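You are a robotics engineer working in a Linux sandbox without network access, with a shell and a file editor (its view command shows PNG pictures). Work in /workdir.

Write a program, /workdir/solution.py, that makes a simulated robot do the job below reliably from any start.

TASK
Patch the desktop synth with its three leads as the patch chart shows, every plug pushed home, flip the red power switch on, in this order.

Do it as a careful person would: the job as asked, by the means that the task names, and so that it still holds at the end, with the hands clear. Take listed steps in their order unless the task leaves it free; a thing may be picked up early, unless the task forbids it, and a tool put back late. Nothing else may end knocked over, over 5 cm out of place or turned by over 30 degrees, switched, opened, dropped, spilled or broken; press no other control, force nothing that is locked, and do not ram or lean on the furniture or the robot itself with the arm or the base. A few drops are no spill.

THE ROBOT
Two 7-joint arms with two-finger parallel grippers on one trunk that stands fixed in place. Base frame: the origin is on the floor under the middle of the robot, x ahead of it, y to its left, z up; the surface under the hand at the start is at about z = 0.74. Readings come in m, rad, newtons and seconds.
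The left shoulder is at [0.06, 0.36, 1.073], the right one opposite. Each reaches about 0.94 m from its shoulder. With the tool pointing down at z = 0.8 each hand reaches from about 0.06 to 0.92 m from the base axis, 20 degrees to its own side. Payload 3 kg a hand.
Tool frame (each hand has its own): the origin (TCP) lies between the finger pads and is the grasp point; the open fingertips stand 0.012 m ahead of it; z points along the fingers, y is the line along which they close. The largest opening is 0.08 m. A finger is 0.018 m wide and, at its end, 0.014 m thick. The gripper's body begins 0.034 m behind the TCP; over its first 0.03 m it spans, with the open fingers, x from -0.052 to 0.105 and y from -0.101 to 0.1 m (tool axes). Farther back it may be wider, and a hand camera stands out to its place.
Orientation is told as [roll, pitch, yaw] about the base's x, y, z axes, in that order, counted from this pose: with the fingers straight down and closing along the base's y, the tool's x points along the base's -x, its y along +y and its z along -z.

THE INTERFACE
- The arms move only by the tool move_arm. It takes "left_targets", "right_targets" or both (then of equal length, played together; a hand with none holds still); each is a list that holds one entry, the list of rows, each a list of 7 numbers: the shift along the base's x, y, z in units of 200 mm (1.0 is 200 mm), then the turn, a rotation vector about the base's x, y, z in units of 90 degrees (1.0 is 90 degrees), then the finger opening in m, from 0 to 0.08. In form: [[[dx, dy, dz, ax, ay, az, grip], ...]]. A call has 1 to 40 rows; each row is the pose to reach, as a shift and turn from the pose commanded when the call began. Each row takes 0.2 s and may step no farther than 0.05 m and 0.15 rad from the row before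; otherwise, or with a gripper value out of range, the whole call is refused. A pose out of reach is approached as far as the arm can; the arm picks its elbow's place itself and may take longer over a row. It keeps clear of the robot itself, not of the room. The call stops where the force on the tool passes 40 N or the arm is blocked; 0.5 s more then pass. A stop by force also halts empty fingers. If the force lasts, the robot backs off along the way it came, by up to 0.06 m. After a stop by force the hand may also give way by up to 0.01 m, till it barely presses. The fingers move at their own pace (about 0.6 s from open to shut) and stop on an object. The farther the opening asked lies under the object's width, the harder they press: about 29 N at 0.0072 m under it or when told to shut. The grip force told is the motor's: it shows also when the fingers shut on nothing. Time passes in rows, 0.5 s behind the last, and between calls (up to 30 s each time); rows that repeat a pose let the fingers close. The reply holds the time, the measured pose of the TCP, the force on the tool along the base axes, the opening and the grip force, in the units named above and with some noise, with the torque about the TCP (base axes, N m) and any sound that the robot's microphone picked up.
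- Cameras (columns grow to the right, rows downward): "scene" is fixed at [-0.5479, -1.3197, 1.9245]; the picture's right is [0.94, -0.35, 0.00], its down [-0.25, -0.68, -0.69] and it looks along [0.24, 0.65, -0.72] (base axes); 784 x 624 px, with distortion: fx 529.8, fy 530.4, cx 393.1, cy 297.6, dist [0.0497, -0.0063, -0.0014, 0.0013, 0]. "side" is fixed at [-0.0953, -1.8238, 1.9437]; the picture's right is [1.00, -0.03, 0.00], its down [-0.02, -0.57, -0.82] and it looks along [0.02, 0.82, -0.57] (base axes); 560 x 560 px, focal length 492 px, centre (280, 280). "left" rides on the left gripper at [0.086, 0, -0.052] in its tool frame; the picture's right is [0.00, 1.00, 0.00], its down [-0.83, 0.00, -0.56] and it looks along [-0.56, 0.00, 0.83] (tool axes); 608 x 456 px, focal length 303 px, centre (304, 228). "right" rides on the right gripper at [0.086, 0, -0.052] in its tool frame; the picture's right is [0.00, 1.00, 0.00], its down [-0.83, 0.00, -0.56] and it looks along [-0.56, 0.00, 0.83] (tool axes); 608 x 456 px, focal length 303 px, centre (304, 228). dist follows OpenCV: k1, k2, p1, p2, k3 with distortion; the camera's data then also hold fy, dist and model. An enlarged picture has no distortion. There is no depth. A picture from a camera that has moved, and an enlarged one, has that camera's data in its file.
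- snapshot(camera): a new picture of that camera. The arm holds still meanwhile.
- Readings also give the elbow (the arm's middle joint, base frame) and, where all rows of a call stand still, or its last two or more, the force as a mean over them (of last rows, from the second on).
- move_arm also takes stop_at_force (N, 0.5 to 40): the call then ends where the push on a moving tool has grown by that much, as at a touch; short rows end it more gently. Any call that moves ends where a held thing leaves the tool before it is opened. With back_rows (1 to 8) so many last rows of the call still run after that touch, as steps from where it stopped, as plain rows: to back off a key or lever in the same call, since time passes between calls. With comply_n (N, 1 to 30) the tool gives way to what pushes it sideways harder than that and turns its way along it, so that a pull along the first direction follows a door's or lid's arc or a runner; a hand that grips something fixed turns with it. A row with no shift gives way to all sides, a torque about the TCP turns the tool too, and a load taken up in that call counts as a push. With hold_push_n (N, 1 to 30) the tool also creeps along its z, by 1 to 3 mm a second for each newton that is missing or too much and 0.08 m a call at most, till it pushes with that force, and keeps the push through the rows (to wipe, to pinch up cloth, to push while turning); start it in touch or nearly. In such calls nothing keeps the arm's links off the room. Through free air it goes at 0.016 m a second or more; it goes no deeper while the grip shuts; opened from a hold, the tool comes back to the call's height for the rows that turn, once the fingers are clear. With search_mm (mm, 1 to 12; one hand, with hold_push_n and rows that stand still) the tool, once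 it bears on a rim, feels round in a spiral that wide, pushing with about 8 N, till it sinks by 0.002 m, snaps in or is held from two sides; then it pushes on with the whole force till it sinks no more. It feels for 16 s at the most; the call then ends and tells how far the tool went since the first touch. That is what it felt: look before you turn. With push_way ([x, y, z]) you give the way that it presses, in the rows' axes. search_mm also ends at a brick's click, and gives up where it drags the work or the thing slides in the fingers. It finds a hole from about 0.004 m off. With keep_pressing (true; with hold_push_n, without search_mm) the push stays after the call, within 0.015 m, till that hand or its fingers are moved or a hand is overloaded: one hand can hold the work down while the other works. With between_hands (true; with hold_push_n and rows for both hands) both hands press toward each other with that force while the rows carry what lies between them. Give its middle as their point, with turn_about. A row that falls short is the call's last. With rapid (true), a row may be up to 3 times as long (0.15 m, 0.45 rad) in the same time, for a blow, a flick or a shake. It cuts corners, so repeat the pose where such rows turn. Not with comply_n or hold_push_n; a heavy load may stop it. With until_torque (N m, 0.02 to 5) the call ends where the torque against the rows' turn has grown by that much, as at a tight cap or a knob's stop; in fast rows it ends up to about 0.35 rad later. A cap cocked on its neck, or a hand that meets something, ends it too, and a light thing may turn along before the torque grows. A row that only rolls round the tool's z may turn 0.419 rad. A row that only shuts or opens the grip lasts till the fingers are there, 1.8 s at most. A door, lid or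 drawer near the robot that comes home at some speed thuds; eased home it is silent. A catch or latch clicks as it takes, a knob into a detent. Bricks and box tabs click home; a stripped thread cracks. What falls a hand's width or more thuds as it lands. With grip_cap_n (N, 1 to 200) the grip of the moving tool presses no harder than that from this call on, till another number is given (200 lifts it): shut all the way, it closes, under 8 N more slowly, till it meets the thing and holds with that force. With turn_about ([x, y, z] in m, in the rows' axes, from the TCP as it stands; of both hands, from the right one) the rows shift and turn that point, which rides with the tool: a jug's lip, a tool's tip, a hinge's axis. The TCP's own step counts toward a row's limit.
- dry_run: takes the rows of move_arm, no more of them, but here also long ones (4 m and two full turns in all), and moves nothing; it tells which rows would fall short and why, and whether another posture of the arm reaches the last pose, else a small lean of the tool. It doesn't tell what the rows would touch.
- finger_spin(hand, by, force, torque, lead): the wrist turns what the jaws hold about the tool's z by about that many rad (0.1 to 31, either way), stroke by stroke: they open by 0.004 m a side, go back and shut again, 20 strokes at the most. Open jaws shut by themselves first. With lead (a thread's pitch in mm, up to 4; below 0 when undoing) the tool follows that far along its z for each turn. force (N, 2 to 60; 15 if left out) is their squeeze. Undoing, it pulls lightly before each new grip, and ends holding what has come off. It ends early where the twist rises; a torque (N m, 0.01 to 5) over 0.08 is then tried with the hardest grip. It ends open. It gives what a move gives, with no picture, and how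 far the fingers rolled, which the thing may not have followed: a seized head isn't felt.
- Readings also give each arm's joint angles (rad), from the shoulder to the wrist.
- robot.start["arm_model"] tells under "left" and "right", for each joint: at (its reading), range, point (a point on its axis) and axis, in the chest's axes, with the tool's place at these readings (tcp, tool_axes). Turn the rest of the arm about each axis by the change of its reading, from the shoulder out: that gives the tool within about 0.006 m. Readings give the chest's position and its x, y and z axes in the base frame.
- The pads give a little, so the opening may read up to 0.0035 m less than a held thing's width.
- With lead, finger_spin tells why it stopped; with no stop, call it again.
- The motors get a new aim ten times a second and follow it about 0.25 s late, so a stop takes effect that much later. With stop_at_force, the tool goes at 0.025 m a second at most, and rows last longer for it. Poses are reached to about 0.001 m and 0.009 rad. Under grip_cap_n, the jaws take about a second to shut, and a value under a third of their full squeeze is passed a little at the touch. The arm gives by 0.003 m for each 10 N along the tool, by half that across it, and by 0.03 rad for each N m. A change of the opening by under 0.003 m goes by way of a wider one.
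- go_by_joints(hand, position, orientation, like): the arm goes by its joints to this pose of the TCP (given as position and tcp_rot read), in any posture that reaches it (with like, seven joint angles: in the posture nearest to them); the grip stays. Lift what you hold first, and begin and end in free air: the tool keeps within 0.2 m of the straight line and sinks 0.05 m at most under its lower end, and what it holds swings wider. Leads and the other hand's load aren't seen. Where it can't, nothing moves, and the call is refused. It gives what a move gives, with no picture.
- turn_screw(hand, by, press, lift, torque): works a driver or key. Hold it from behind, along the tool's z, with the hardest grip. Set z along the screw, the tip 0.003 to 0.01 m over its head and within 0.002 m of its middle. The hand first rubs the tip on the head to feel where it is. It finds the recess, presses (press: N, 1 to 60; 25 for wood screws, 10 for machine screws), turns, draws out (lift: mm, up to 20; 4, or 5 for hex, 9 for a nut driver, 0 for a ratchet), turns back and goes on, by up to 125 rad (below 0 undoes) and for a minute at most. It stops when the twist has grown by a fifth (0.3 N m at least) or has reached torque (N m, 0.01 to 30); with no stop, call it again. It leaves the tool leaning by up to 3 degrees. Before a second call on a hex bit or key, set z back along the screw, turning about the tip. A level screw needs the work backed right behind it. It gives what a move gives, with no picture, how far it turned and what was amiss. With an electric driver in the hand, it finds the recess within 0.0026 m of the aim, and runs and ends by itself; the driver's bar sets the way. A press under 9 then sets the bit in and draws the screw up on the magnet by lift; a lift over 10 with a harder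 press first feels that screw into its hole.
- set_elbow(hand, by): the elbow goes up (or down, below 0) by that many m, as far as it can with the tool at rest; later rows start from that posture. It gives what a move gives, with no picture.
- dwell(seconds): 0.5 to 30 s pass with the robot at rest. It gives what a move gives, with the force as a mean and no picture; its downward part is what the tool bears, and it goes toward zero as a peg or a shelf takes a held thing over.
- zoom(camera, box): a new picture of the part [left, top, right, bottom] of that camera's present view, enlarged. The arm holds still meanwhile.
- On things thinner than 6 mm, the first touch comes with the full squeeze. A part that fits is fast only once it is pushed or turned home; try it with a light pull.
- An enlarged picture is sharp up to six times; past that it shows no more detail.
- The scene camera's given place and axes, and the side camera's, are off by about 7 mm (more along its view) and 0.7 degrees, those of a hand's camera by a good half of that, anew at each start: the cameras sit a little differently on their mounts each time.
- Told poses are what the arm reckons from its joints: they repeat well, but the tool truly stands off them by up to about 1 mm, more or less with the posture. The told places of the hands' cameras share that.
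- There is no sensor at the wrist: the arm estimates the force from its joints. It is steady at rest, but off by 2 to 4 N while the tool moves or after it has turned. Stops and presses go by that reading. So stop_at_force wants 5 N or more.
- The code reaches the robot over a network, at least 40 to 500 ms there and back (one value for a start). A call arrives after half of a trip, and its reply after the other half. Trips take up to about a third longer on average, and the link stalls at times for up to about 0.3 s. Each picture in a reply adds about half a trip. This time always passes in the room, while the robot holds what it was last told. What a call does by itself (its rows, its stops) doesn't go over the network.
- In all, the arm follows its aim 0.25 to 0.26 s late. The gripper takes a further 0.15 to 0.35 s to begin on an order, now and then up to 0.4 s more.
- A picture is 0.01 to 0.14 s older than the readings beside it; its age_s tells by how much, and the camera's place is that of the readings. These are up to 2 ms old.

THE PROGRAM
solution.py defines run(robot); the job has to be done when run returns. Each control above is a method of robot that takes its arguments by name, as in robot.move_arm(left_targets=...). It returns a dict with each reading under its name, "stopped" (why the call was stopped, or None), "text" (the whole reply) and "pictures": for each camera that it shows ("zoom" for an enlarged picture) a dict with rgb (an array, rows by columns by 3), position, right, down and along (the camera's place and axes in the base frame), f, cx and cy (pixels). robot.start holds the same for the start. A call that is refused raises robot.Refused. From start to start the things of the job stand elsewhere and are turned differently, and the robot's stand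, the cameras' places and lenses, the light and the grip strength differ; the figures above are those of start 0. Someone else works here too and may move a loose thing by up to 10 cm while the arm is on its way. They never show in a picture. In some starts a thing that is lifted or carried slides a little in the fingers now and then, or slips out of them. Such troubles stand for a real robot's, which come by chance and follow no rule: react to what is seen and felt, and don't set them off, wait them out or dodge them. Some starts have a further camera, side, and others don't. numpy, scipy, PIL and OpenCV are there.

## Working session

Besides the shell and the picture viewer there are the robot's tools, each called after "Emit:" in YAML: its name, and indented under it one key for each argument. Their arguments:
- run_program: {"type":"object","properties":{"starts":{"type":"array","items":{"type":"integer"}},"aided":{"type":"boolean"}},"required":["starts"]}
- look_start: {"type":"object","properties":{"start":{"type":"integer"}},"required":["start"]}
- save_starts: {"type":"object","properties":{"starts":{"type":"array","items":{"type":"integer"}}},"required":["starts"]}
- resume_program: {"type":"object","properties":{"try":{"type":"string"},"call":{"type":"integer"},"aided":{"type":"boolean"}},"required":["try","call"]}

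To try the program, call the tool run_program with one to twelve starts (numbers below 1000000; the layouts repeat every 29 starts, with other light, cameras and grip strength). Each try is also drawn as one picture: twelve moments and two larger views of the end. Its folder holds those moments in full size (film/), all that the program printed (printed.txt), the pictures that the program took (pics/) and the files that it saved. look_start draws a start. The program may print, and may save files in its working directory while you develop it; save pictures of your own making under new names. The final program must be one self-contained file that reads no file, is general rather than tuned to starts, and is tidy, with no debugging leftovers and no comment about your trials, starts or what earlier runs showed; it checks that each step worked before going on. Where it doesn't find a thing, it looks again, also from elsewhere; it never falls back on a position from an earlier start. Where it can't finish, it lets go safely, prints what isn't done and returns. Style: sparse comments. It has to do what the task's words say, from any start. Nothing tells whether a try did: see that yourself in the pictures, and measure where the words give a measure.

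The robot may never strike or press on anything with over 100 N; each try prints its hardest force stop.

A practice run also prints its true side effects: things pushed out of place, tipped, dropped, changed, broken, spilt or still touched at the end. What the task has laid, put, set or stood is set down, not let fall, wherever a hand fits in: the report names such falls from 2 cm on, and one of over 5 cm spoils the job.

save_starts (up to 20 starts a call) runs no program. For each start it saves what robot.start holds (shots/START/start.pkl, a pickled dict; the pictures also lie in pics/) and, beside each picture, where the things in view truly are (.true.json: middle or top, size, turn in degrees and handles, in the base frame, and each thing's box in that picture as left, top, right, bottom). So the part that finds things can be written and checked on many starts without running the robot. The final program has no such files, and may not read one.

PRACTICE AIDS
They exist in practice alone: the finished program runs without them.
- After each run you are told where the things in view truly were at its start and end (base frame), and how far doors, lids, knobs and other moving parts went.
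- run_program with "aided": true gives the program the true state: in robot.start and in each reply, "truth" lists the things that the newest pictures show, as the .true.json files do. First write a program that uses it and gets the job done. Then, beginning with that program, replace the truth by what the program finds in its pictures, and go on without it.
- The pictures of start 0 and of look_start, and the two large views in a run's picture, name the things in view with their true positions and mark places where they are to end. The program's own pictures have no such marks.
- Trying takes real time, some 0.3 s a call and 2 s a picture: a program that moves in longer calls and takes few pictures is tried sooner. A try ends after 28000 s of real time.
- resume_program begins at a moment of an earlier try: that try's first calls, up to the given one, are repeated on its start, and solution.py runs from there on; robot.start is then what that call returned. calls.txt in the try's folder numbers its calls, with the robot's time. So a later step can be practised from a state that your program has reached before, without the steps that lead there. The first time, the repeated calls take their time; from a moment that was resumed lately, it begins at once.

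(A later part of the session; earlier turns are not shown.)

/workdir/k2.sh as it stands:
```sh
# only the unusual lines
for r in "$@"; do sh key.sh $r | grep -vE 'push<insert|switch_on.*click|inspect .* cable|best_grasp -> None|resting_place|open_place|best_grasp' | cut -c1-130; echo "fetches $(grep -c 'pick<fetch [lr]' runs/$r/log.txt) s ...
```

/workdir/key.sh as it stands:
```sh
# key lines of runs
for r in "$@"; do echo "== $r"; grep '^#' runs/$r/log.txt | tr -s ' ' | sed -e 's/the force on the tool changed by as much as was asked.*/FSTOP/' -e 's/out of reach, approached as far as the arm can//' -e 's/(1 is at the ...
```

```bash
cd /workdir && cat ll.sh; sh ll.sh 036_start554 120 265 | cut -c1-220
```

```text
# log slice: run first last [filter]
awk -v a=$2 -v b=$3 '/^[0-9]+ /{n=$1} n>=a&&n<=b&&!/^    J/' runs/$1/log.txt | grep -E "${4:-.}" | tr -s ' ' | cut -c1-170
120 t276 clear_hands<survey l [663.9 334.2 959.8] [ 0. -29.7 -94.5] F [-0.1, 0.3, -0.5] w80.1
121 t280 clear_hands<survey l [ 560.2 220.2 1120.2] [0.3 9.9 0.1] F [-4.4, 1.1, -0.8] w80.1
121 t280 clear_hands<survey r [ 560.1 -220.6 1119.4] [0.2 9.8 0. ] F [0.7, 1.0, -1.4] w80.1
122 snapshot left survey<patch
123 snapshot right survey<patch
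124 zoom left inspect<patch
# 124 t280 inspect purple -> purple ['P[124, 269, 6]34/1', 'P[147, 235, 7]34/1'] cable18
# 124 t280 pinch -> left
# 124 t280 best_grasp -> G(left R[68, 233, 2]29/0 skew205 lean6 op30 c2.6)
125 t285 fly<straddle l [817.9 267.9 930.4] [ -0.2 -5.6 -131. ] F [-0.5, -0.8, 0.0] w29.4
125 t285 fly<straddle r [ 420. -550.1 1099.8] [ 0.4 -0.2 0.2] F [-0.6, 0.8, -1.0] w80.1
126 t290 straddle<pick l [817.9 267.5 827.9] [ -0.3 -5.6 -131.1] F [0.9, 0.0, 0.7] w29.4
127 zoom left straddle<pick
128 t292 straddle<pick l [818.6 267.5 793. ] [ 0. -6. -131.1] F [-0.3, -0.6, 1.5] w29.4
129 t294 touch_down<straddle l [818. 267.7 768.6] [ 0. -6. -131.1] F [-0.2, -0.6, -0.5] w29.4
130 t297 touch_down<straddle l [817.9 267. 753.2] [ 0. -6. -131.1] F [-0.8, 0.5, 0.0] w29.4
131 t301 pick<free l [818.8 267.3 753.3] [ 0. -6. -131.1] F [-1.0, 0.1, -2.3] w4.5
132 t302 pick<free l [818.8 267.3 753.3] [ 0. -6. -131.1] F [-1.0, 0.1, -2.3] w4.5
133 t304 free<patch l [817.8 268.3 794.4] [ -0.1 -6. -131.1] F [-0.7, 0.6, -1.1] w4.5
134 t309 free<patch l [704.8 277. 794.7] [ 0. -6. -131.1] F [2.0, -0.1, 1.2] w4.5
135 t310 free<patch l [705.9 286.6 795.3] [ 0. -6. -131.1] F [-1.8, -1.5, -0.1] w4.5
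136 t312 free<patch l [705.1 287. 764.3] [ 0.1 -5.9 -131.1] F [1.4, 2.0, 1.7] w4.5
137 t316 free<patch r [695.6 -25.9 959.5] [ 30.6 -30.3 -21.6] F [0.6, 0.4, 0.0] w0.0
138 t322 free<patch r [700. 23.5 845.8] [ 30.7 -30.4 -21.5] F [0.3, 0.4, 1.4] w0.0
139 t327 free<patch r [727. 24.1 861.4] [ 30.1 -30.3 -21. ] F [-14.4, -0.7, -0.6] w0.0
140 t332 free<patch l [575.7 297.3 765.2] [ 0.3 -5.7 -131.1] F [0.2, 0.4, 0.0] w4.5
141 t337 free<patch r [700.5 24.3 846.2] [ 30.3 -30.8 -21.2] F [1.3, -1.0, 0.4] w0.0
142 t340 free<patch r [695.8 -25.5 959.7] [ 30.3 -30.8 -21.1] F [0.4, -1.4, 0.6] w0.0
143 t341 put_down<free l [575.6 297.7 794.3] [ 0.2 -5.7 -131.2] F [-0.2, -0.6, -2.5] w4.5
144 t342 put_down<free l [575.6 297.7 794.2] [ 0.2 -5.8 -131.1] F [-0.1, -0.1, -0.1] w4.5
145 t343 put_down<free l [575.6 297.7 794.3] [ 0.3 -5.8 -131.1] F [-0.1, -0.2, -0.1] w4.5
146 t344 touch_down<put_down l [575.5 297.5 771.6] [ 0.2 -5.8 -131.1] F [-0.6, 0.5, 1.3] w4.5
147 t347 touch_down<put_down l [576.1 297.3 757.7] [ 0.5 -5.6 -131.1] F [1.9, 1.0, 5.5] w4.5
148 t349 let_go<put_down l [576.3 297.5 758.4] [ 0.6 -5.5 -131.1] F [1.0, 1.1, 0.6] w28.3
149 t350 let_go<put_down l [575.1 297.8 768.4] [ 0.2 -5.9 -131.1] F [0.3, 0.8, -1.8] w28.3
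150 t352 let_go<put_down l [575.3 297.7 769.4] [ 0.2 -5.9 -131.1] F [0.1, 1.0, -2.3] w40.3
151 t360 withdraw<let_go l [575.4 297.6 959.8] [ 0. -9.9 -131. ] F [-0.1, -0.6, 1.5] w40.3
152 t364 clear_hands<survey l [ 560. 220. 1119.8] [-0.1 10.2 0. ] F [-3.3, 2.1, 1.4] w80.1
152 t364 clear_hands<survey r [ 559.7 -219.4 1120.3] [ 0. 10.1 0.5] F [-1.3, -0.7, -1.6] w80.1
153 snapshot left survey<patch
154 snapshot right survey<patch
155 zoom left inspect<patch
# 155 t364 inspect purple -> purple ['P[-130, 291, 5]56/-6', 'P[-18, 202, 5]23/1'] cable20
# 155 t364 best_grasp -> G(left P[-130, 291, 5]56/-6 skew0 lean30 op28 c0.5)
# 155 t364 landing FILTER OUT -> -0.1840
156 t368 go_by_joints<prepare l [ 560.1 220.1 1119.7] [-0.1 10.2 -0.1] F [-3.1, 1.7, 1.5] w80.1
157 t371 fly<straddle l [622.9 332.3 930.4] [ 0. -10.1 51.6] F [-6.8, 1.9, 1.6] w28.3
157 t371 fly<straddle r [ 420.4 -550.1 1100.1] [ 0. -0.3 -0.1] F [-1.4, -0.5, -1.6] w80.1
158 t376 straddle<pick l [622.4 332.4 830.9] [ 0.1 -30.1 51.6] F [-0.5, -0.2, 1.7] w28.3
159 zoom left straddle<pick
160 t378 straddle<pick l [622.1 331.9 796. ] [ 0.1 -30.1 51.6] F [-0.3, 0.0, 0.1] w28.3
161 t380 touch_down<straddle l [622.6 331.9 772. ] [ 0.1 -30.1 51.7] F [-0.2, -0.8, 0.4] w28.3
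162 t382 touch_down<straddle l [622.6 332.2 768.2] [ 0.1 -30.1 51.6] F [0.3, 0.4, 1.3] w28.3
# 162 touch_down<straddle !! ["stopped in row 6 (left hand): the force on the tool changed by as much as was asked; the commanded pose now lies on the row's line, as far 
163 t383 let_go<straddle l [622.6 332.1 768.2] [ 0.1 -30.1 51.6] F [0.6, -0.2, 1.0] w28.3
164 t384 let_go<straddle l [622.1 331.8 782.2] [ 0. -30.1 51.6] F [0.1, 0.7, -1.3] w28.3
165 t385 let_go<straddle l [622.1 331.8 782.3] [ -0.3 -29.7 51.8] F [-0.2, 1.1, -1.7] w40.3
166 t393 withdraw<let_go l [622. 332.4 960.1] [-0.3 -9.8 51.6] F [1.6, 1.2, -0.8] w40.3
# 166 SETBACK the hand met something straddle<pick
167 t397 clear_hands<survey l [ 469.5 159.8 1120.1] [-0.3 10. -0.2] F [2.7, -0.2, -0.1] w80.1
167 t397 clear_hands<survey r [ 471.2 -160.8 1119.6] [ 0. 9.8 -0.1] F [-2.4, -0.6, -2.2] w80.1
168 snapshot left survey<patch
169 snapshot right survey<patch
170 zoom left inspect<patch
# 170 t397 inspect purple -> purple ['P[-18, 202, 5]23/1', 'P[-129, 292, 5]56/-7'] cable18
# 170 t397 best_grasp -> G(left P[-129, 292, 5]56/-7 skew-10 lean30 op32 c0.8)
# 170 t397 landing FILTER OUT -> -0.1840
171 t401 fly<straddle l [623. 333. 930.] [-0.1 -9.9 41.4] F [1.4, 0.3, 0.8] w31.6
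171 t401 fly<straddle r [ 419.2 -549.8 1099.8] [ 0.2 -0.1 0. ] F [-0.9, -0.4, -2.6] w80.1
172 t406 straddle<pick l [623.3 333. 830.7] [ -0.4 -29.9 41.6] F [-0.2, -1.2, 0.7] w31.6
173 zoom left straddle<pick
174 t408 straddle<pick l [621.7 332.5 795.9] [ 0.5 -29.8 41.2] F [0.9, 0.6, 0.8] w31.6
175 t410 touch_down<straddle l [621.2 332.4 771.4] [ 0.5 -29.8 41.2] F [-1.0, -0.3, -0.1] w31.6
176 t412 touch_down<straddle l [621.2 333.1 764.5] [ 0.6 -29.8 41.1] F [-0.1, 0.3, -1.2] w31.6
# 176 touch_down<straddle !! ["stopped in row 9 (left hand): the force on the tool changed by as much as was asked; the commanded pose now lies on the row's line, as far 
177 t413 let_go<straddle l [621.3 332.9 764.4] [ 0.6 -29.9 41.2] F [0.2, 1.7, 1.1] w31.6
178 t414 let_go<straddle l [621.2 332.3 778.3] [ 0.5 -29.8 41.2] F [-0.2, 0.6, -3.5] w31.6
179 t415 let_go<straddle l [621.2 332.4 778.2] [ 0.5 -29.8 41.2] F [0.3, 0.0, -3.1] w39.5
180 t423 withdraw<let_go l [621.2 332.5 960. ] [ -0.5 -10. 41.3] F [-0.7, -0.3, -0.8] w39.5
# 180 SETBACK the hand met something straddle<pick
181 t426 clear_hands<survey l [ 619.7 299.3 1119. ] [-0.4 10. 0. ] F [2.5, 2.0, 1.2] w79.5
181 t426 clear_hands<survey r [ 619.4 -299.5 1119.9] [ 0.3 10. 0. ] F [-1.1, 0.0, -3.5] w80.1
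182 snapshot left survey<patch
183 snapshot right survey<patch
184 zoom left inspect<patch
# 184 t426 inspect purple -> purple ['P[-125, 280, 3]61/-0', 'P[-16, 198, 4]26/0'] cable20
# 184 t426 best_grasp -> G(left P[-125, 280, 3]61/-0 skew0 lean30 op28 c1.0)
# 184 t426 landing FILTER OUT -> -0.1840
185 t429 go_by_joints<prepare l [ 619.9 298.8 1118.9] [-0.4 10. 0. ] F [2.0, 0.1, 1.2] w79.5
186 t434 fly<straddle l [624.3 325.5 929.6] [ -0.1 -10.1 56.1] F [-1.5, 1.0, 2.8] w27.7
186 t434 fly<straddle r [ 420.1 -549. 1100.3] [ 0. -0.1 -0.1] F [-1.2, -0.5, -1.8] w80.1
187 t439 straddle<pick l [624.1 324.6 830.6] [ -0.1 -30.1 56.4] F [0.5, 0.3, -0.2] w27.7
188 zoom left straddle<pick
189 t442 straddle<pick l [623.9 323.7 795.6] [ 0.2 -30. 56. ] F [-0.1, -1.0, 0.2] w27.7
190 t443 touch_down<straddle l [623.4 323.7 772.4] [ 0.2 -30. 55.9] F [0.1, -0.1, 1.0] w27.7
191 t445 touch_down<straddle l [623.8 323. 768.3] [ 0.2 -30. 55.9] F [-0.1, -0.5, 0.1] w27.7
# 191 touch_down<straddle !! ["stopped in row 6 (left hand): the force on the tool changed by as much as was asked; the commanded pose now lies on the row's line, as far 
192 t446 let_go<straddle l [623.8 323.2 768.3] [ 0.2 -30. 55.9] F [-0.5, -0.5, 0.2] w27.7
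193 t447 let_go<straddle l [623.4 323.4 782. ] [ 0.2 -30. 55.9] F [0.0, 0.8, -2.3] w27.7
194 t448 let_go<straddle l [623.4 323.4 782. ] [ 0.2 -30. 55.9] F [-0.1, 0.9, -2.1] w39.8
195 t456 withdraw<let_go l [623.5 323.6 959.1] [ -0.2 -10.2 55.8] F [0.5, 0.2, -0.3] w39.8
# 195 SETBACK the hand met something straddle<pick
196 t460 clear_hands<survey l [ 559.4 220.4 1119.7] [-0.2 9.9 0. ] F [2.3, 0.2, -0.4] w79.8
196 t460 clear_hands<survey r [ 559.9 -220.3 1120.2] [-0.1 9.9 -0.4] F [-1.4, 1.1, -1.7] w80.1
197 snapshot left survey<patch
198 snapshot right survey<patch
199 zoom left inspect<patch
# 199 t460 inspect purple -> purple ['P[-128, 284, 5]61/-0', 'P[-18, 202, 5]27/1'] cable20
# 199 t460 best_grasp -> G(left P[-128, 284, 5]61/-0 skew-10 lean30 op32 c1.2)
# 199 t460 landing FILTER OUT -> -0.1840
200 t464 fly<straddle l [624.4 324.5 930.1] [ 0.2 -9.8 45.9] F [-0.2, -0.2, 0.4] w31.6
200 t464 fly<straddle r [ 419.7 -548.9 1100.2] [-0.2 0.1 0.5] F [-1.7, -0.3, -2.4] w80.1
201 t469 straddle<pick l [624.1 324.5 830.6] [ 0.2 -29.6 46.2] F [0.6, -1.0, 0.5] w31.6
202 zoom left straddle<pick
203 t472 straddle<pick l [624. 324.4 796. ] [ 0.1 -30. 45.8] F [-0.6, -1.1, 1.0] w31.6
204 t474 touch_down<straddle l [624.1 323.7 771.9] [ 0.1 -30. 45.8] F [-0.3, 0.6, -0.4] w31.6
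205 t475 touch_down<straddle l [624.3 323.9 768.1] [ 0.2 -30. 45.8] F [0.7, 0.4, 0.7] w31.6
# 205 touch_down<straddle !! ["stopped in row 6 (left hand): the force on the tool changed by as much as was asked; the commanded pose now lies on the row's line, as far 
206 t476 let_go<straddle l [624.4 323.8 768.1] [ 0.1 -30. 45.8] F [1.0, 0.0, 0.0] w31.6
207 t477 let_go<straddle l [624.5 323.6 781.5] [ 0.1 -30. 45.8] F [0.8, 0.6, -1.4] w31.6
208 t478 let_go<straddle l [623.6 323.6 781.6] [ -0.2 -30.2 46. ] F [1.1, 0.2, -1.5] w39.8
209 t486 withdraw<let_go l [623.7 323.8 959.9] [ -0.2 -10.5 45.8] F [0.2, 0.5, -0.6] w39.8
# 209 SETBACK the hand met something straddle<pick
210 t490 clear_hands<survey l [ 469.8 160.3 1119.4] [-0.1 9.7 0.3] F [2.2, 0.4, 0.0] w79.8
210 t490 clear_hands<survey r [ 470.5 -159.7 1120.7] [-0.1 9.9 0.5] F [0.0, 0.0, -2.1] w80.1
211 snapshot left survey<patch
212 snapshot right survey<patch
213 zoom left inspect<patch
# 213 t490 inspect purple -> purple ['P[-128, 284, 4]60/-2', 'P[-19, 202, 4]27/1'] cable19
# 213 t490 best_grasp -> G(left P[-128, 284, 4]60/-2 skew-20 lean30 op36 c1.5)
# 213 t490 landing FILTER OUT -> -0.1840
214 t495 fly<straddle l [624.4 323.8 930.3] [ 0. -10.1 35.4] F [-0.4, 1.0, 1.2] w36.7
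214 t495 fly<straddle r [ 420. -549.8 1099.4] [0.1 0.2 0.1] F [-0.4, 0.5, -2.1] w80.1
215 t500 straddle<pick l [624.5 323.8 831.4] [ 0. -29.8 35.4] F [-0.3, -0.6, 0.0] w36.7
216 zoom left straddle<pick
217 t502 straddle<pick l [624.9 325.2 795.5] [ 0. -29.8 35.4] F [0.2, -1.5, 1.5] w36.7
218 t504 touch_down<straddle l [625.2 324.8 771.4] [ 0. -29.8 35.4] F [-0.1, 1.6, -0.4] w36.7
219 t506 touch_down<straddle l [625.5 325.3 764. ] [ 0.3 -30. 35.3] F [1.2, 0.3, 2.1] w36.7
# 219 touch_down<straddle !! ["stopped in row 10 (left hand): the force on the tool changed by as much as was asked; the commanded pose now lies on the row's line, as far
220 t507 let_go<straddle l [625.5 325.3 764.1] [ 0.2 -29.9 35.4] F [0.4, -1.2, 0.4] w36.7
221 t508 let_go<straddle l [624.9 325.3 777.7] [ 0.1 -29.9 35.4] F [0.9, -0.9, -2.3] w36.7
222 t510 let_go<straddle l [624.9 325.2 777.7] [ 0.1 -29.9 35.4] F [1.2, -0.8, -2.5] w39.5
223 t518 withdraw<let_go l [625.2 324.8 959.4] [ -0.2 -10.4 35.4] F [-0.7, 0.5, -0.8] w39.5
# 223 SETBACK the hand met something straddle<pick
224 t521 clear_hands<survey l [ 619.2 299.9 1119.8] [-0.3 10. 0.1] F [1.2, 0.7, 0.6] w79.5
224 t521 clear_hands<survey r [ 618.7 -301.1 1120.7] [ 0. 10.1 0.2] F [-1.3, 0.5, -2.0] w80.1
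225 snapshot left survey<patch
226 snapshot right survey<patch
227 zoom left inspect<patch
# 227 t521 inspect purple -> purple ['P[-124, 280, 3]60/-0', 'P[-16, 198, 4]27/0'] cable21
# 227 t521 best_grasp -> G(left P[-124, 280, 3]60/-0 skew-30 lean30 op42 c1.6)
# 227 t521 landing FILTER OUT -> -0.1840
228 t525 fly<straddle l [624.8 323.7 929.4] [ 0.1 -10.2 25.4] F [-0.3, 1.1, 1.4] w42.6
228 t525 fly<straddle r [ 419.7 -550. 1098.8] [ 0.3 0.3 -0.2] F [-1.9, 0.9, -2.5] w80.1
229 t530 straddle<pick l [624.1 323.8 831.4] [ 0.3 -29.9 25.1] F [-0.4, -0.9, 1.3] w42.6
230 zoom left straddle<pick
231 t532 straddle<pick l [624.2 323.3 794.9] [ 0.3 -29.9 25.2] F [0.2, 0.4, -0.2] w42.6
232 t534 touch_down<straddle l [624.2 323.2 771. ] [ 0.3 -29.9 25.2] F [0.4, -0.7, 0.9] w42.6
233 t537 touch_down<straddle l [624.5 323.3 758.2] [ 0.4 -29.9 25. ] F [1.1, -0.5, 0.8] w42.6
# 233 touch_down<straddle !! ["stopped in row 11 (left hand): the force on the tool changed by as much as was asked; the commanded pose now lies on the row's line, as far
234 t541 pick<bring l [624. 323.5 758.3] [ 0.1 -30.2 25.2] F [-0.2, -0.9, -0.7] w13.4
235 t542 pick<bring l [624.1 323.5 758.3] [ 0.1 -30.2 25.2] F [0.0, -0.9, -0.7] w12.3
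236 t545 bring<patch l [623.5 324.5 794.7] [ -0.5 -30. 25.5] F [-0.5, 0.9, -1.7] w12.3
237 t546 bring<patch l [613.9 324.4 812.3] [ -0.5 -10.2 25.4] F [1.1, 0.7, -0.2] w12.3
238 t555 bring<patch l [ 614.1 323.8 1010. ] [ -0.3 -10.4 6.9] F [-0.3, -0.4, -0.4] w12.3
239 t560 bring<patch l [ 614.7 323.9 1123.5] [ -0.1 -10.4 -4.2] F [1.0, -0.1, -0.5] w12.3
240 t569 bring<patch l [ 599.1 123.8 1122.1] [ -0.1 -10.4 -4.2] F [-0.2, 2.2, 0.3] w12.3
241 t577 bring<patch l [ 583.4 -74.7 1121.9] [ -0.1 -10.4 -4.2] F [1.3, -1.4, 0.0] w12.3
242 t580 bring<patch l [ 579.7 -130. 1121.7] [ -0.2 -10.5 -4.2] F [-1.5, 0.9, -1.1] w12.3
243 t586 bring<patch l [623.7 -72.4 891.8] [ -0.2 -30.1 -4.1] F [-1.6, -1.1, 0.6] w12.3
244 snapshot left confirm_synth<insert
245 t588 go_by_joints<prepare r [ 420. -550.2 1100.3] [-0.1 -0.2 0. ] F [-1.7, -0.7, -1.3] w80.1
246 t590 go_by_joints<prepare r [ 420.3 -550.9 1100.1] [-0.2 -0.3 0.1] F [-1.1, -0.3, -1.7] w80.1
247 t593 insert<patch r [ 616.6 -263.1 959.6] [ 0. -29.5 85.1] F [-2.2, 0.5, -1.7] w80.1
248 t598 measure<insert l [642.1 -76. 806.3] [ -0.2 -30.1 -4.6] F [0.2, 1.4, 0.8] w12.3
248 t598 measure<insert r [ 616.5 -264.1 873.5] [ 0. -29.5 85. ] F [0.0, 0.6, 0.2] w80.1
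249 snapshot left measure<insert
250 snapshot right measure<insert
251 zoom right measure<insert
# 251 t598 fit_held_plug purple -> P[-64, -124, 54]1/-5 1.1391464
252 t601 enter<insert l [650. -76.7 785.9] [ -0.2 -34.9 -5.8] F [0.0, -0.7, 0.0] w12.3
253 t604 enter<insert l [670.5 -77.9 785.9] [ -0.1 -34.9 -5.1] F [-3.7, 3.0, 0.2] w12.3
254 snapshot right enter<insert
255 t606 enter<insert l [645.7 -76.8 785.6] [ -0.2 -34.9 -5.3] F [1.0, 1.6, -1.5] w12.3
# 255 t606 enter left FILTER OUT -> False
256 t608 measure<insert l [648.7 -64.1 805.3] [ -0.1 -29.9 -3.9] F [0.1, -1.4, -0.9] w12.3
256 t608 measure<insert r [ 616.5 -264.2 873.4] [ 0.1 -30. 85. ] F [0.0, -0.5, 1.1] w80.1
257 snapshot left measure<insert
258 snapshot right measure<insert
259 zoom right measure<insert
# 259 t608 fit_held_plug purple -> P[-64, -124, 55]0/-5 1.1792529
260 t610 measure<insert l [648.7 -64.2 804.1] [ -0.1 -29.9 -3.9] F [-0.3, 0.9, 1.2] w12.3
260 t610 measure<insert r [ 616.6 -265.1 873.3] [ 0.1 -30. 85. ] F [0.0, 0.8, -0.6] w80.1
261 snapshot left measure<insert
262 snapshot right measure<insert
263 zoom right measure<insert
# 263 t610 fit_held_plug purple -> P[-64, -124, 54]0/-5 1.181937
# 263 SETBACK the purple plug doesn't go into FILTER OUT insert<patch
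# 263 t610 resting_place purple -> [-120, -184, 14]-30
264 t611 put_down l [648.7 -64.2 804.1] [ -0.1 -29.9 -3.9] F [-0.1, 0.0, -0.4] w12.3
265 t614 put_down l [608.1 -61.3 804. ] [ -0.1 -29.9 -3.9] F [0.8, -0.3, -1.0] w12.3
```

```bash
cd /workdir && ls runs/036_start554/pics | sed -n 1,200p | tr '\n' ' '; cat sh.py
```

```text
000_left.json 000_left.png 000_right.json 000_right.png 000_scene.json 000_scene.png 000_side.json 000_side.png 002_left.json 002_left.png 003_right.json 003_right.png 005_left.json 005_left.png 008_left.json 008_left.png 011_left.json 011_left.png 015_left.json 015_left.png 018_right.json 018_right.png 020_right.json 020_right.png 024_right.json 024_right.png 027_left.json 027_left.png 028_right.json 028_right.png 030_zoom.json 030_zoom.png 034_zoom.json 034_zoom.png 048_right.json 048_right.png 054_right.json 054_right.png 055_left.json 055_left.png 056_zoom.json 056_zoom.png 060_left.json 060_left.png 072_left.json 072_left.png 073_right.json 073_right.png 074_zoom.json 074_zoom.png 081_zoom.json 081_zoom.png 102_left.json 102_left.png 103_right.json 103_right.png 104_zoom.json 104_zoom.png 108_zoom.json 108_zoom.png 126_right.json 126_right.png 129_right.json 129_right.png 130_left.json 130_left.png 131_zoom.json 131_zoom.png 135_left.json 135_left.png 151_left.json 151_left.png 152_right.json 152_right.png 153_zoom.json 153_zoom.png 157_zoom.json 157_zoom.png 187_left.json 187_left.png 188_right.json 188_right.png 189_zoom.json 189_zoom.png 194_zoom.json 194_zoom.png 204_left.json 204_left.png 205_right.json 205_right.png 206_zoom.json 206_zoom.png 209_zoom.json 209_zoom.png 219_left.json 219_left.png 220_right.json 220_right.png 221_zoom.json 221_zoom.png 226_zoom.json 226_zoom.png 235_left.json 235_left.png 236_right.json 236_right.png 237_zoom.json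 237_zoom.png 241_zoom.json 241_zoom.png 251_left.json 251_left.png 252_right.json 252_right.png 253_zoom.json 253_zoom.png 256_zoom.json 256_zoom.png 266_left.json 266_left.png 267_right.json 267_right.png 268_zoom.json 268_zoom.png 271_zoom.json 271_zoom.png 287_left.json 287_left.png 292_left.json 292_left.png 293_right.json 293_right.png 294_zoom.json 294_zoom.png 297_right.json 297_right.png 301_left.json 301_left.png 302_right.json 302_right.png 303_zoom.json 303_zoom.png 305_left.json 305_left.png 306_right.json 306_right.png 307_zoom.json 307_zoom.png 319_left.json 319_left.png 320_right.json 320_right.png 321_zoom.json 321_zoom.png 327_zoom.json 327_zoom.png 339_right.json 339_right.png 342_right.json 342_right.png 343_left.json 343_left.png 344_zoom.json 344_zoom.png 347_left.json 347_left.png 364_left.json 364_left.png 365_right.json 365_right.png 367_zoom.json 367_zoom.png 370_left.json 370_left.png 371_right.json 371_right.png 373_zoom.json 373_zoom.png 393_left.json 393_left.png 394_right.json 394_right.png 396_zoom.json 396_zoom.png 399_left.json 399_left.png 400_right.json 400_right.png 402_zoom.json 402_zoom.png 420_left.json 420_left.png 421_right.json 421_right.png 422_zoom.json 422_zoom.png 425_zoom.json 425_zoom.png 442_left.json 442_left.png import pickle,sys,cv2,numpy as np
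# usage: sh.py out cols scale files...
out,cols,sc=sys.argv[1],int(sys.argv[2]),float(sys.argv[3])
import os
if os.path.exists("v/"+out+".png"): os.remove("v/"+out+".png")
ims=[]
for f in sys.argv[4:]:
    if not os.path.exists(f):
        import glob; f=min(glob.glob(f[:-7]+'*.pkl'),key=lambda g:abs(int(g[-7:-4])-int(f[-7:-4])))
    im=pickle.load(open(f,'rb'))['pic']['rgb'][:,:,::-1] if f.endswith('pkl') else cv2.imread(f)
    if im.shape[:2]==(456,608): im=im[::-1,::-1]
    im=cv2.resize(im,(int(608*sc),int(456*sc)),interpolation=cv2.INTER_AREA if sc<1 else cv2.INTER_CUBIC)
    cv2.putText(im,f.split('/')[-1][:-4],(3,14),0,0.5,(0,255,255),1)
    ims.append(im)
while len(ims)%cols: ims.append(ims[0]*0)
cv2.imwrite('v/'+out+'.png',np.vstack([np.hstack(ims[i:i+cols]) for i in range(0,len(ims),cols)]))
```

```bash
cd /workdir && sh ll.sh 036_start554 264 375 | cut -c1-150 | grep -v snapshot
```

```text
264 t611 put_down l [648.7 -64.2 804.1] [ -0.1 -29.9 -3.9] F [-0.1, 0.0, -0.4] w12.3
265 t614 put_down l [608.1 -61.3 804. ] [ -0.1 -29.9 -3.9] F [0.8, -0.3, -1.0] w12.3
266 t617 put_down l [ 603.6 -120.9 804.8] [ 0.3 -30.2 -34.4] F [-0.4, -0.4, 1.1] w12.3
267 t619 touch_down<put_down l [ 604.4 -120.7 774.1] [ 0.2 -30.2 -34.5] F [-0.4, -0.4, 0.7] w12.3
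268 t622 touch_down<put_down l [ 604.7 -120.4 758.4] [ 0.2 -30.2 -34.4] F [-0.3, 0.0, -0.6] w12.3
269 t623 let_go<put_down l [ 604.7 -120.4 758.4] [ 0.2 -30.2 -34.4] F [-0.6, -0.1, -0.5] w28.3
270 t624 let_go<put_down l [ 603.9 -120.3 771.6] [ 0.2 -30.2 -34.4] F [0.5, 1.0, -1.6] w28.3
271 t625 let_go<put_down l [ 603.9 -120.4 771.7] [ 0.2 -30.2 -34.4] F [0.6, 1.5, -1.0] w40.3
272 t633 withdraw<let_go l [ 604.4 -120.6 959.6] [ 0.2 -30.2 -34.4] F [-0.1, -1.4, -1.9] w40.3
273 t635 clear_hands<survey r [ 615.9 -264.8 960. ] [ 0.1 -29.9 85. ] F [-0.5, 1.1, -0.2] w80.1
274 t638 clear_hands<survey l [ 559.5 220. 1119.9] [ 0. 9.7 -0.1] F [-1.7, -0.5, -0.7] w80.1
274 t638 clear_hands<survey r [ 559.5 -220.2 1119.5] [0. 9.9 0.2] F [-0.2, -0.5, -2.1] w80.1
277 zoom right inspect<patch
# 277 t638 inspect purple -> purple ['P[-126, -274, 3]-40/-0', 'P[-100, -174, 4]-33/0'] cable20
# 277 t638 best_grasp -> G(right P[-126, -274, 3]-40/-0 skew0 lean30 op28 c0.0)
# 277 t638 landing FILTER OUT -> -0.1240
278 t641 go_by_joints<prepare r [ 559.5 -220.3 1119.6] [0. 9.8 0.2] F [-0.5, -1.4, -1.4] w80.1
279 t644 go_by_joints<prepare r [ 559.2 -221. 1119.6] [0.1 9.9 0.1] F [0.0, -1.1, -2.2] w80.1
280 t647 fly<straddle l [ 420. 550. 1100.] [-0.2 0.1 -0.1] F [-1.5, 0.9, -0.3] w80.1
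280 t647 fly<straddle r [ 577.3 -213.6 930.2] [ -0.1 -10.1 -44.5] F [1.5, -1.8, -0.6] w28.3
281 t652 straddle<pick r [ 576.8 -213.3 830.5] [ -0.4 -30.1 -44.5] F [0.5, -0.4, 1.4] w28.3
282 zoom right straddle<pick
283 t654 straddle<pick r [ 577.2 -215.6 795.8] [ 0. -29.8 -44.3] F [-0.3, -0.4, -1.5] w28.3
284 t656 touch_down<straddle r [ 577.4 -215.4 772.3] [ 0.1 -29.7 -44.3] F [1.6, -1.2, 0.3] w28.3
285 t659 touch_down<straddle r [ 577.4 -215.6 755.7] [ 0. -29.7 -44.3] F [-0.1, -0.3, -0.3] w28.3
286 t662 pick<bring r [ 577.5 -215.6 755.7] [ 0. -29.7 -44.3] F [0.4, 0.6, 0.2] w13.4
287 t663 pick<bring r [ 577.4 -215.6 755.7] [ 0. -29.7 -44.3] F [0.2, 0.6, 0.3] w12.6
288 t665 bring<patch r [ 577.6 -214.9 794.7] [ 0. -29.7 -44.3] F [-1.6, 0.4, -0.6] w12.6
289 t667 bring<patch r [ 567.8 -213.9 813.8] [ -0.1 -9.9 -44.4] F [0.9, -0.9, -1.5] w12.6
290 t672 bring<patch r [ 572.4 -213.6 903.5] [ 0.1 -9.8 -5. ] F [-0.4, 2.7, -1.3] w12.6
291 t678 bring<patch r [585.4 -71. 903.1] [ 0.1 -9.8 -5. ] F [-1.6, -1.3, 1.5] w12.3
292 t680 bring<patch r [624.8 -74.4 892.8] [ 0.3 -29.9 -4.9] F [-1.3, -1.0, 1.2] w12.3
294 t684 insert<patch l [649.2 116.3 961.2] [ -0.1 -30. -94.7] F [1.7, -2.1, 0.0] w80.1
295 t690 measure<insert l [649.5 116. 873.4] [ -0.1 -29.9 -94.8] F [1.0, 1.5, 1.3] w80.1
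295 t690 measure<insert r [643. -74.6 806.9] [ -0.2 -30. -4.7] F [0.3, -0.3, -0.9] w12.3
298 zoom left measure<insert
# 298 t690 fit_held_plug purple -> P[-68, -124, 53]0/2 1.2732817
299 t693 enter<insert r [656.2 -76.1 787.9] [ -0.1 -27.7 -5.2] F [0.0, -0.3, -1.0] w12.3
300 t696 enter<insert r [675.5 -77. 787.8] [ -0.2 -27.7 -4.8] F [-2.9, 0.7, 1.6] w12.3
# 301 t696 enter right FILTER OUT -> True
302 t699 push<insert r [686.7 -79.1 787.8] [ -0.4 -27.4 -4.8] F [1.4, -2.3, -0.4] w12.3
# 302 push<insert !! ["stopped in row 7 (right hand): the force on the tool changed by as much as was asked; the commanded pose now lies on the row's 
303 t700 push<insert r [686.6 -76.9 787.8] [ -0.4 -27.9 -4.8] F [0.3, -0.8, 0.1] w18.5
304 t701 push<insert r [686.3 -78.4 787.4] [ -0.4 -27.8 -4.8] F [0.7, -3.9, -0.7] w12.3
305 t702 push<insert r [686.3 -78.5 787.4] [ -0.3 -27.9 -5. ] F [-0.4, -1.9, 1.2] w12.3
# 305 push<insert !! ["stopped in row 2 (right hand): the force on the tool changed by as much as was asked; the commanded pose now lies on the row's 
306 t704 push<insert r [686.1 -77.5 787.7] [ 0.2 -27.8 -5.2] F [-1.2, 1.4, 0.6] w18.2
307 t705 push<insert r [686.2 -78.6 787.1] [ 0.1 -27.7 -5.2] F [-3.6, -1.5, 0.8] w12.3
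308 t707 push<insert r [694.9 -80.3 786.4] [ -0.2 -27.5 -5.1] F [-10.5, -5.7, 1.6] w12.3
309 t708 push<insert r [697.5 -80.3 786.2] [ -0.2 -27.5 -5. ] F [-10.5, -6.9, 1.2] w12.3
310 t709 push<insert r [699.3 -80.4 786. ] [ -0.2 -27.4 -5. ] F [-10.6, -6.4, 0.9] w12.3
311 t710 leave<push r [699.3 -80.6 785.9] [ -0.1 -27.5 -4.8] F [-0.3, -5.0, 0.8] w12.3
312 t711 leave<push r [699.2 -79.5 785.8] [ -0.1 -27.5 -5.2] F [0.8, 0.3, 1.0] w21.3
313 t714 leave<push r [685.6 -78.1 826.2] [ -0.1 -27.5 -5.2] F [-1.0, -1.0, -0.2] w21.3
314 t720 withdraw<leave r [685.1 -78.3 960.2] [ 0. -10.3 -5.1] F [0.5, 1.0, 0.4] w21.3
315 t721 clear_hands<survey l [649.4 116.1 960.7] [ -0.1 -29.9 -94.7] F [0.4, 1.4, -1.1] w80.1
316 t725 clear_hands<survey l [ 523.8 219.6 1120.4] [0.1 9.8 0. ] F [-2.9, 1.4, -2.9] w80.1
316 t725 clear_hands<survey r [ 523.6 -218.8 1120.3] [ 0.1 10. 0.1] F [-0.8, 1.5, -1.4] w79.8
319 t728 fly<check_plugs l [ 419.5 550.7 1099.8] [-0.2 0.2 0. ] F [-3.0, 2.3, 0.2] w80.1
319 t728 fly<check_plugs r [670.6 -8.6 940.1] [ 0. 5.6 -1.3] F [-1.1, -0.1, -1.3] w79.8
320 zoom right check_plugs<press_home
# 320 t728 standing_out LFO OUT green -> -0.0001
# 320 t728 standing_out OSC OUT yellow -> -0.0003
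# 320 t728 standing_out FILTER OUT purple -> 0.0124
321 t732 clear_hands<survey r [671.2 -8.7 960.6] [ 0. 5.6 -1.3] F [0.0, 1.4, -2.4] w79.8
322 t734 clear_hands<survey l [ 531.1 219.5 1119.5] [ 0. 10.2 0.1] F [-3.9, 3.3, -0.4] w80.1
322 t734 clear_hands<survey r [ 531.9 -219.7 1120.6] [ 0.2 10.3 -0.1] F [-0.3, 0.7, -2.0] w79.8
325 t738 fly<check_plugs l [674.3 69.6 941.3] [ 0.1 5.7 -1.3] F [-2.3, 3.3, -0.4] w80.1
325 t738 fly<check_plugs r [ 419.9 -550. 1099.7] [ 0. -0.1 0.1] F [-0.5, 1.4, -0.9] w79.8
326 zoom left check_plugs<press_home
# 326 t738 standing_out LFO OUT green -> -0.0014
# 326 t738 standing_out OSC OUT yellow -> -0.0014
# 326 t738 standing_out FILTER OUT purple -> 0.0123
327 t741 clear_hands<take_hold l [674.2 69.9 960.1] [ 0.2 5.7 -1.3] F [-3.5, 2.1, -1.3] w80.1
328 t744 clear_hands<take_hold l [ 531.7 220.3 1120.1] [-0.1 9.8 0. ] F [-2.6, 2.2, -1.3] w80.1
328 t744 clear_hands<take_hold r [ 532.4 -220.2 1119.7] [-0.3 9.9 0. ] F [0.4, 1.5, -1.3] w79.8
329 t747 fly<take_hold l [ 419.7 549.9 1099.7] [0. 0.2 0.1] F [-2.8, 1.8, -1.6] w80.1
329 t747 fly<take_hold r [678.9 -85.4 910.4] [ 0.2 -29.7 -0.7] F [1.2, 0.4, 0.2] w21.3
330 t752 take_hold<press_home r [699.2 -86. 808.3] [ 0.2 -29.7 -0.7] F [0.1, -0.2, -0.3] w21.3
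331 t754 take_hold<press_home r [699.1 -85.1 782.6] [ 0.2 -30.2 -1.3] F [0.1, -0.8, 0.1] w21.3
332 t755 take_hold<press_home r [699.2 -84.7 782.9] [ -0.3 -30.2 -1. ] F [1.1, 0.6, 0.5] w12.6
333 t758 push<press_home r [706. -86. 781.1] [ -0.6 -29.8 -0.9] F [-1.7, -1.7, -1.6] w12.6
# 333 push<press_home !! ["stopped in row 5 (right hand): the force on the tool changed by as much as was asked; the commanded pose now lies on the ro
334 t759 push<press_home r [706.1 -85. 783. ] [ 0. -30.2 -1.2] F [-0.5, -0.1, -0.7] w18.5
335 t760 push<press_home r [705.8 -85.9 782.6] [ 0. -30.2 -1.2] F [-1.0, -2.6, 0.3] w12.3
336 t761 push<press_home r [705.8 -85.8 782.5] [ 0.3 -30.3 -1.5] F [-5.8, -3.1, -0.5] w12.3
337 t763 push<press_home r [711.8 -86.7 783.1] [ 0.2 -30.2 -1.1] F [-0.2, -3.5, -0.3] w12.3
# 337 push<press_home !! ["stopped in row 6 (right hand): the force on the tool changed by as much as was asked; the commanded pose now lies on the ro
338 t764 push<press_home r [711.8 -86.8 783. ] [ 0.1 -30.2 -1.1] F [0.6, -0.8, 0.1] w12.3
# 338 push<press_home !! ["stopped in row 4 (right hand): the force on the tool changed by as much as was asked; the commanded pose now lies on the ro
339 t766 push<press_home r [712. -86.8 782.9] [ -0.1 -30.1 -0.9] F [0.4, -1.3, -0.3] w12.3
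# 339 push<press_home !! ["stopped in row 4 (right hand): the force on the tool changed by as much as was asked; the commanded pose now lies on the ro
340 t766 leave<push r [712. -86.8 782.9] [ -0.1 -30.1 -0.9] F [0.0, -1.4, 0.0] w12.3
341 t768 leave<push r [712. -86.4 782.9] [ -0.1 -30.1 -1.4] F [0.9, 1.2, 0.3] w21.3
342 t770 leave<push r [698.2 -85.7 822.7] [ -0.1 -30.1 -1.4] F [-0.2, -1.2, -2.2] w21.3
343 t776 withdraw<leave r [698. -85.8 959.7] [-0.2 -9.8 -1.4] F [0.6, 0.0, -0.3] w21.3
344 t779 clear_hands<survey l [ 531.8 219.4 1119.7] [-0.1 10.3 0.2] F [-2.7, 3.3, -0.8] w80.1
344 t779 clear_hands<survey r [ 532. -219.3 1119.6] [-0.1 10.1 -0.4] F [-1.2, 1.9, 1.0] w79.8
347 t783 fly<check_plugs l [ 419.8 550.7 1099.7] [ 0.2 0.1 -0.3] F [-2.8, 1.7, -1.0] w80.1
347 t783 fly<check_plugs r [676. -14.7 940.1] [0. 6. 1.4] F [-1.2, 0.5, -0.4] w79.8
348 zoom right check_plugs<press_home
# 348 t783 standing_out LFO OUT green -> -0.0006
# 348 t783 standing_out OSC OUT yellow -> -0.0006
# 348 t783 standing_out FILTER OUT purple -> 0.0094
349 t786 clear_hands<survey r [675.7 -14.1 959.8] [0. 6. 1.4] F [-1.9, 0.9, -0.8] w79.8
350 t788 clear_hands<survey l [ 535.7 219.6 1120.1] [-0.1 9.7 0.3] F [-3.3, 2.8, -0.9] w80.1
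350 t788 clear_hands<survey r [ 535.2 -220.2 1120.2] [ 0. 10. -0.1] F [-1.0, 0.1, 0.6] w79.8
353 t792 fly<check_plugs l [674.1 65.4 940.2] [0. 5.8 1.4] F [-3.3, 2.6, -1.0] w80.1
353 t792 fly<check_plugs r [ 420.4 -549.9 1100.4] [-0.1 -0.2 0.1] F [-1.1, 0.7, 0.6] w79.8
354 zoom left check_plugs<press_home
# 354 t792 standing_out LFO OUT green -> -0.0019
# 354 t792 standing_out OSC OUT yellow -> -0.0018
# 354 t792 standing_out FILTER OUT purple -> 0.0092
355 t795 clear_hands<take_hold l [674.1 66.6 960. ] [0. 5.8 1.5] F [-2.9, 2.2, -2.4] w80.1
356 t798 clear_hands<take_hold l [ 536.9 220.6 1120.4] [-0.1 10. -0.1] F [-2.6, 1.9, -1.0] w80.1
356 t798 clear_hands<take_hold r [ 536.5 -219.4 1119.7] [ 0.2 10.1 0. ] F [-1.8, 2.4, 1.2] w79.8
357 t800 fly<take_hold l [ 419.4 550.1 1099.4] [ 0.2 0.2 -0.1] F [-2.0, 1.8, -1.2] w80.1
357 t800 fly<take_hold r [691.5 -90.6 910.1] [ -0.1 -30.2 1.3] F [-0.2, -1.2, 2.3] w21.3
358 t806 take_hold<press_home r [712.1 -89.6 805.6] [ -0.1 -30.2 1.3] F [-0.8, 1.5, -2.7] w21.3
359 t807 take_hold<press_home r [712. -90. 780.2] [ -0.1 -29.7 1.3] F [0.2, -0.5, 1.4] w21.3
360 t809 take_hold<press_home r [710.6 -89.4 779.8] [ -0.1 -29.7 1.5] F [-2.0, 1.9, 0.7] w12.6
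361 t810 push<press_home r [713.3 -89.4 779.9] [ 0. -29.7 1.4] F [7.1, 2.4, 0.2] w12.6
# 361 push<press_home !! ["stopped in row 3 (right hand): the force on the tool changed by as much as was asked; the commanded pose now lies on the ro
362 t812 push<press_home r [713.3 -89.4 780. ] [ 0. -29.7 1.4] F [0.1, -0.1, 0.4] w17.4
363 t813 push<press_home r [713.3 -89.4 779.9] [ 0. -29.7 1.4] F [-0.3, -0.2, 0.3] w12.6
364 t814 push<press_home r [713.2 -89.3 779.7] [ 0. -29.9 1.3] F [-4.3, 3.6, -0.8] w12.6
365 t816 push<press_home r [720. -89.2 779.8] [ -0.1 -29.9 1.3] F [-10.3, 1.3, 1.6] w12.6
# 365 push<press_home !! ['heard: snap']
366 t816 leave<push r [719.9 -89.2 779.6] [ 0.1 -30.2 1.1] F [6.8, 4.3, 1.6] w12.6
367 t818 leave<push r [719.9 -89.2 779.5] [ 0.1 -30.2 1.1] F [0.4, 0.0, 0.8] w21.6
368 t821 leave<push r [704.3 -90.6 820.3] [ 0.1 -30.2 1.1] F [-0.6, -0.4, 0.4] w21.6
369 t827 withdraw<leave r [704. -90.2 960.5] [ -0.3 -10.5 1.4] F [0.3, 1.6, -0.6] w21.6
370 t830 clear_hands<survey l [ 535.8 219.4 1119.2] [ 0.3 10.1 0.1] F [-3.1, 2.7, -1.1] w80.1
370 t830 clear_hands<survey r [ 534.5 -220.6 1120.5] [0.1 9.8 0.1] F [-0.1, 0.6, -1.3] w79.5
373 zoom right inspect<stray_lead
# 373 t830 inspect purple -> purple ['P[-47, -103, 7]-37/0'] cable19
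# 373 t830 stray_lead green -> purple ['P[-47, -103, 7]-37/0'] cable19
# 373 t830 best_grasp -> G(right R[-94, -71, 2]167/-0 skew180 lean6 op20 c0.6)
# 373 t830 resting_place purple -> [-160, -244, 14]-13
374 t834 fly<straddle l [ 420.7 549.3 1101. ] [-0.1 0.5 -0.4] F [-3.7, 2.5, -0.3] w80.1
374 t834 fly<straddle r [654.2 -39.8 929.1] [ -0.3 -5.6 -12. ] F [-0.1, 0.6, -0.2] w19.9
375 t840 straddle<pick r [654. -38.3 828.3] [ -0.3 -5.6 -12. ] F [0.7, 1.3, 0.1] w19.9
```

```bash
cd /workdir && P=runs/036_start554/pics; python sh.py a 3 0.8 $P/187_left.png $P/189_zoom.png $P/194_zoom.png $P/209_zoom.png $P/294_zoom.png $P/344_zoom.png
```

```text
(no output)
```

View /workdir/v/a.png

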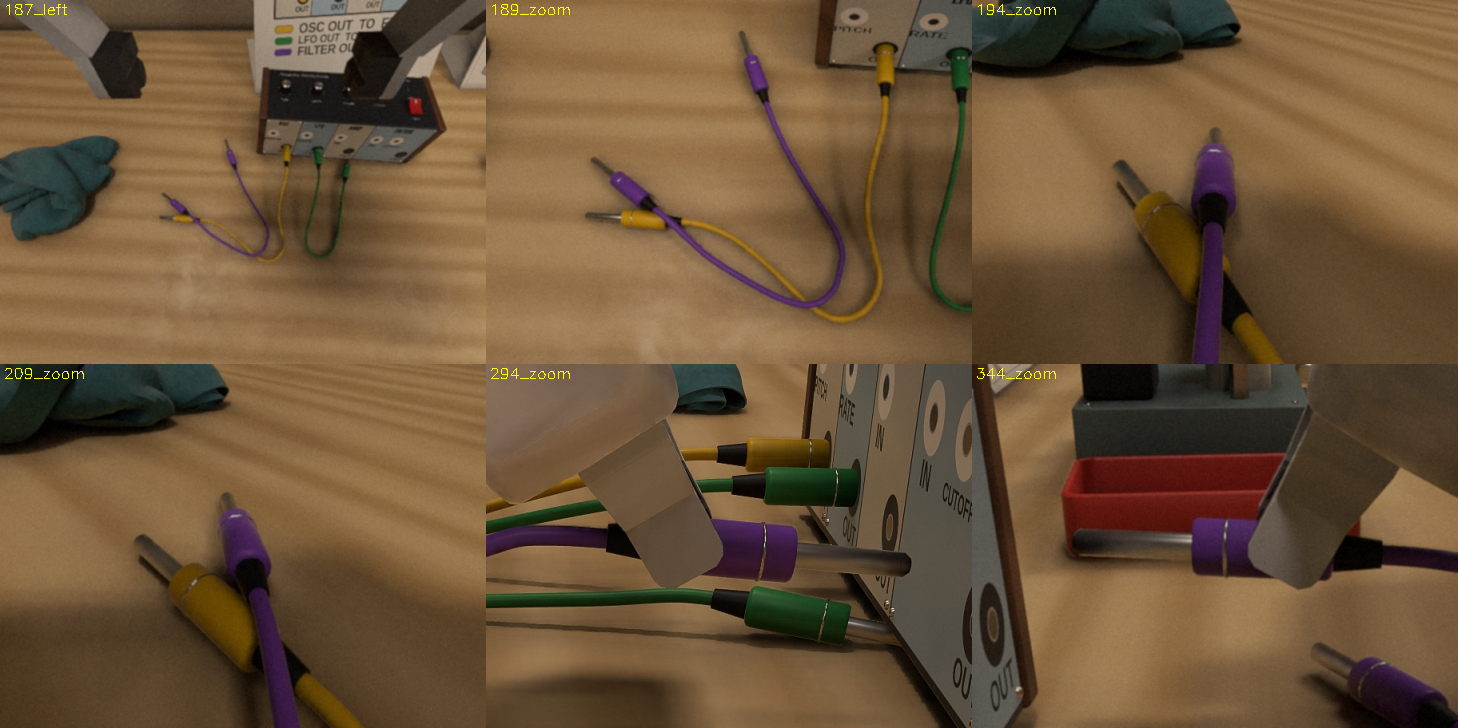

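```bash
cd /workdir && for s in 524 544 545 546 553 560 589 600 558; do sh k2.sh 036_start$s; done | cut -c1-150
```

```text
== 036_start524
116 touch_down<put_down !! ["stopped in row 7 (left hand): FSTOP
288 out  -0.0015 0.0005 -0.0010 0.0049 0.0044 -0.0003 -0.0012 0.0000 -0.0005 0.0009 0.0009 -0.0003
fetches 2 snaps 6
== 036_start544
72 pick<bring !! ['stopped in row 1 (right hand): the held thing left the tool; the commanded pose is now the measured one']
119 touch_down<put_down !! ["stopped in row 7 (left hand): FSTOP
288 out  -0.0016 -0.0016 -0.0014 0.0038 0.0003 -0.0003 -0.0006 -0.0015 -0.0004 -0.0002 0.0000 -0.0004
fetches 2 snaps 6
== 036_start545
109 out  -0.0000 0.0070 -0.0002 0.0068
193 t475 way_out -> [0. 0. 0.] [-0. 0. -0.]
319 out  -0.0002 -0.0016 0.0003 0.0002 0.0045 0.0007 0.0001 -0.0016 0.0005 -0.0000 0.0007 0.0006
fetches 2 snaps 6
== 036_start546
35 bring<patch !! ["stopped in row 31 (right hand): FSTOP
330 out  -0.0008 0.0001 -0.0004 0.0003 -0.0002 0.0006
fetches 6 snaps 6
== 036_start553
118 touch_down<put_down !! ["stopped in row 8 (left hand): FSTOP
122 touch_down<put_down !! ["stopped in row 9 (left hand): FSTOP
325 out  -0.0018 -0.0015 -0.0015 0.0035 0.0040 -0.0003 -0.0012 -0.0016 -0.0006 0.0027 0.0031 -0.0003 -0.0017 -0.0015 -0.0013 0.003
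333 push<press_home !! ["stopped in row 5 (right hand): FSTOP
334 push<press_home !! ["stopped in row 5 (right hand): FSTOP
335 push<press_home !! ["stopped in row 4 (right hand): FSTOP
350 out  -0.0018 -0.0016 -0.0014 0.0002 0.0035 -0.0003 -0.0009 -0.0013 -0.0005 0.0001 -0.0002 -0.0003
357 push<press_home !! ["stopped in row 2 (right hand): FSTOP
360 push<press_home !! ["stopped in row 2 (right hand): FSTOP
363 push<press_home !! ["stopped in row 4 (right hand): FSTOP
364 push<press_home !! ["stopped in row 4 (right hand): FSTOP
365 push<press_home !! ["stopped in row 4 (right hand): FSTOP
416 out  -0.0020 -0.0015 -0.0014 0.0033 0.0032 -0.0003 -0.0009 -0.0016 -0.0005 -0.0002 -0.0002 -0.0003 -0.0019 -0.0017 -0.0015 0.0
fetches 4 snaps 6
== 036_start560
24 t36 pinch -> right
169 touch_down<straddle !! ["stopped in row 11 (left hand): FSTOP
341 out  -0.0002 -0.0018 -0.0006 -0.0002 -0.0003 -0.0000
fetches 4 snaps 6
== 036_start589
24 t42 pinch -> right
189 touch_down<straddle !! ["stopped in row 11 (left hand): FSTOP
299 out  -0.0020 -0.0017 -0.0016 0.0001 -0.0001 0.0002
fetches 0 snaps 6
== 036_start600
24 t38 pinch -> right
104 touch_down<straddle !! ["stopped in row 10 (right hand): FSTOP
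108 SETBACK the hand met something straddle<pick
341 out  -0.0016 0.0001 -0.0015 0.0031 0.0006 0.0002 -0.0012 0.0003 inf -0.0001 0.0002 -0.0001
fetches 2 snaps 6
== 036_start558
172 enter<insert !! ["stopped in row 11 (left hand): FSTOP
174 t438 enter left FILTER OUT -> False
206 out  -0.0013 -0.0002 0.0025 -0.0018 -0.0003 0.0027
214 push<press_home !! ['heard: snap', "stopped in row 6 (right hand): FSTOP
223 t534 stray_lead green -> yellow ['P[-35, 52, 7]-32/-10'] cable19
233 put_down<fetch !! ["stopped in row 4 (right hand): FSTOP
235 put_down<fetch !! ["stopped in row 5 (right hand): FSTOP
247 t585 stray_lead green -> yellow ['P[-36, 43, 7]-38/-3'] cable20
432 out  -0.0013 -0.0006 -0.0017 0.0026 -0.0004 -0.0003 -0.0015 -0.0007 -0.0006 0.0000 -0.0004 -0.0003
fetches 12 snaps 6
```

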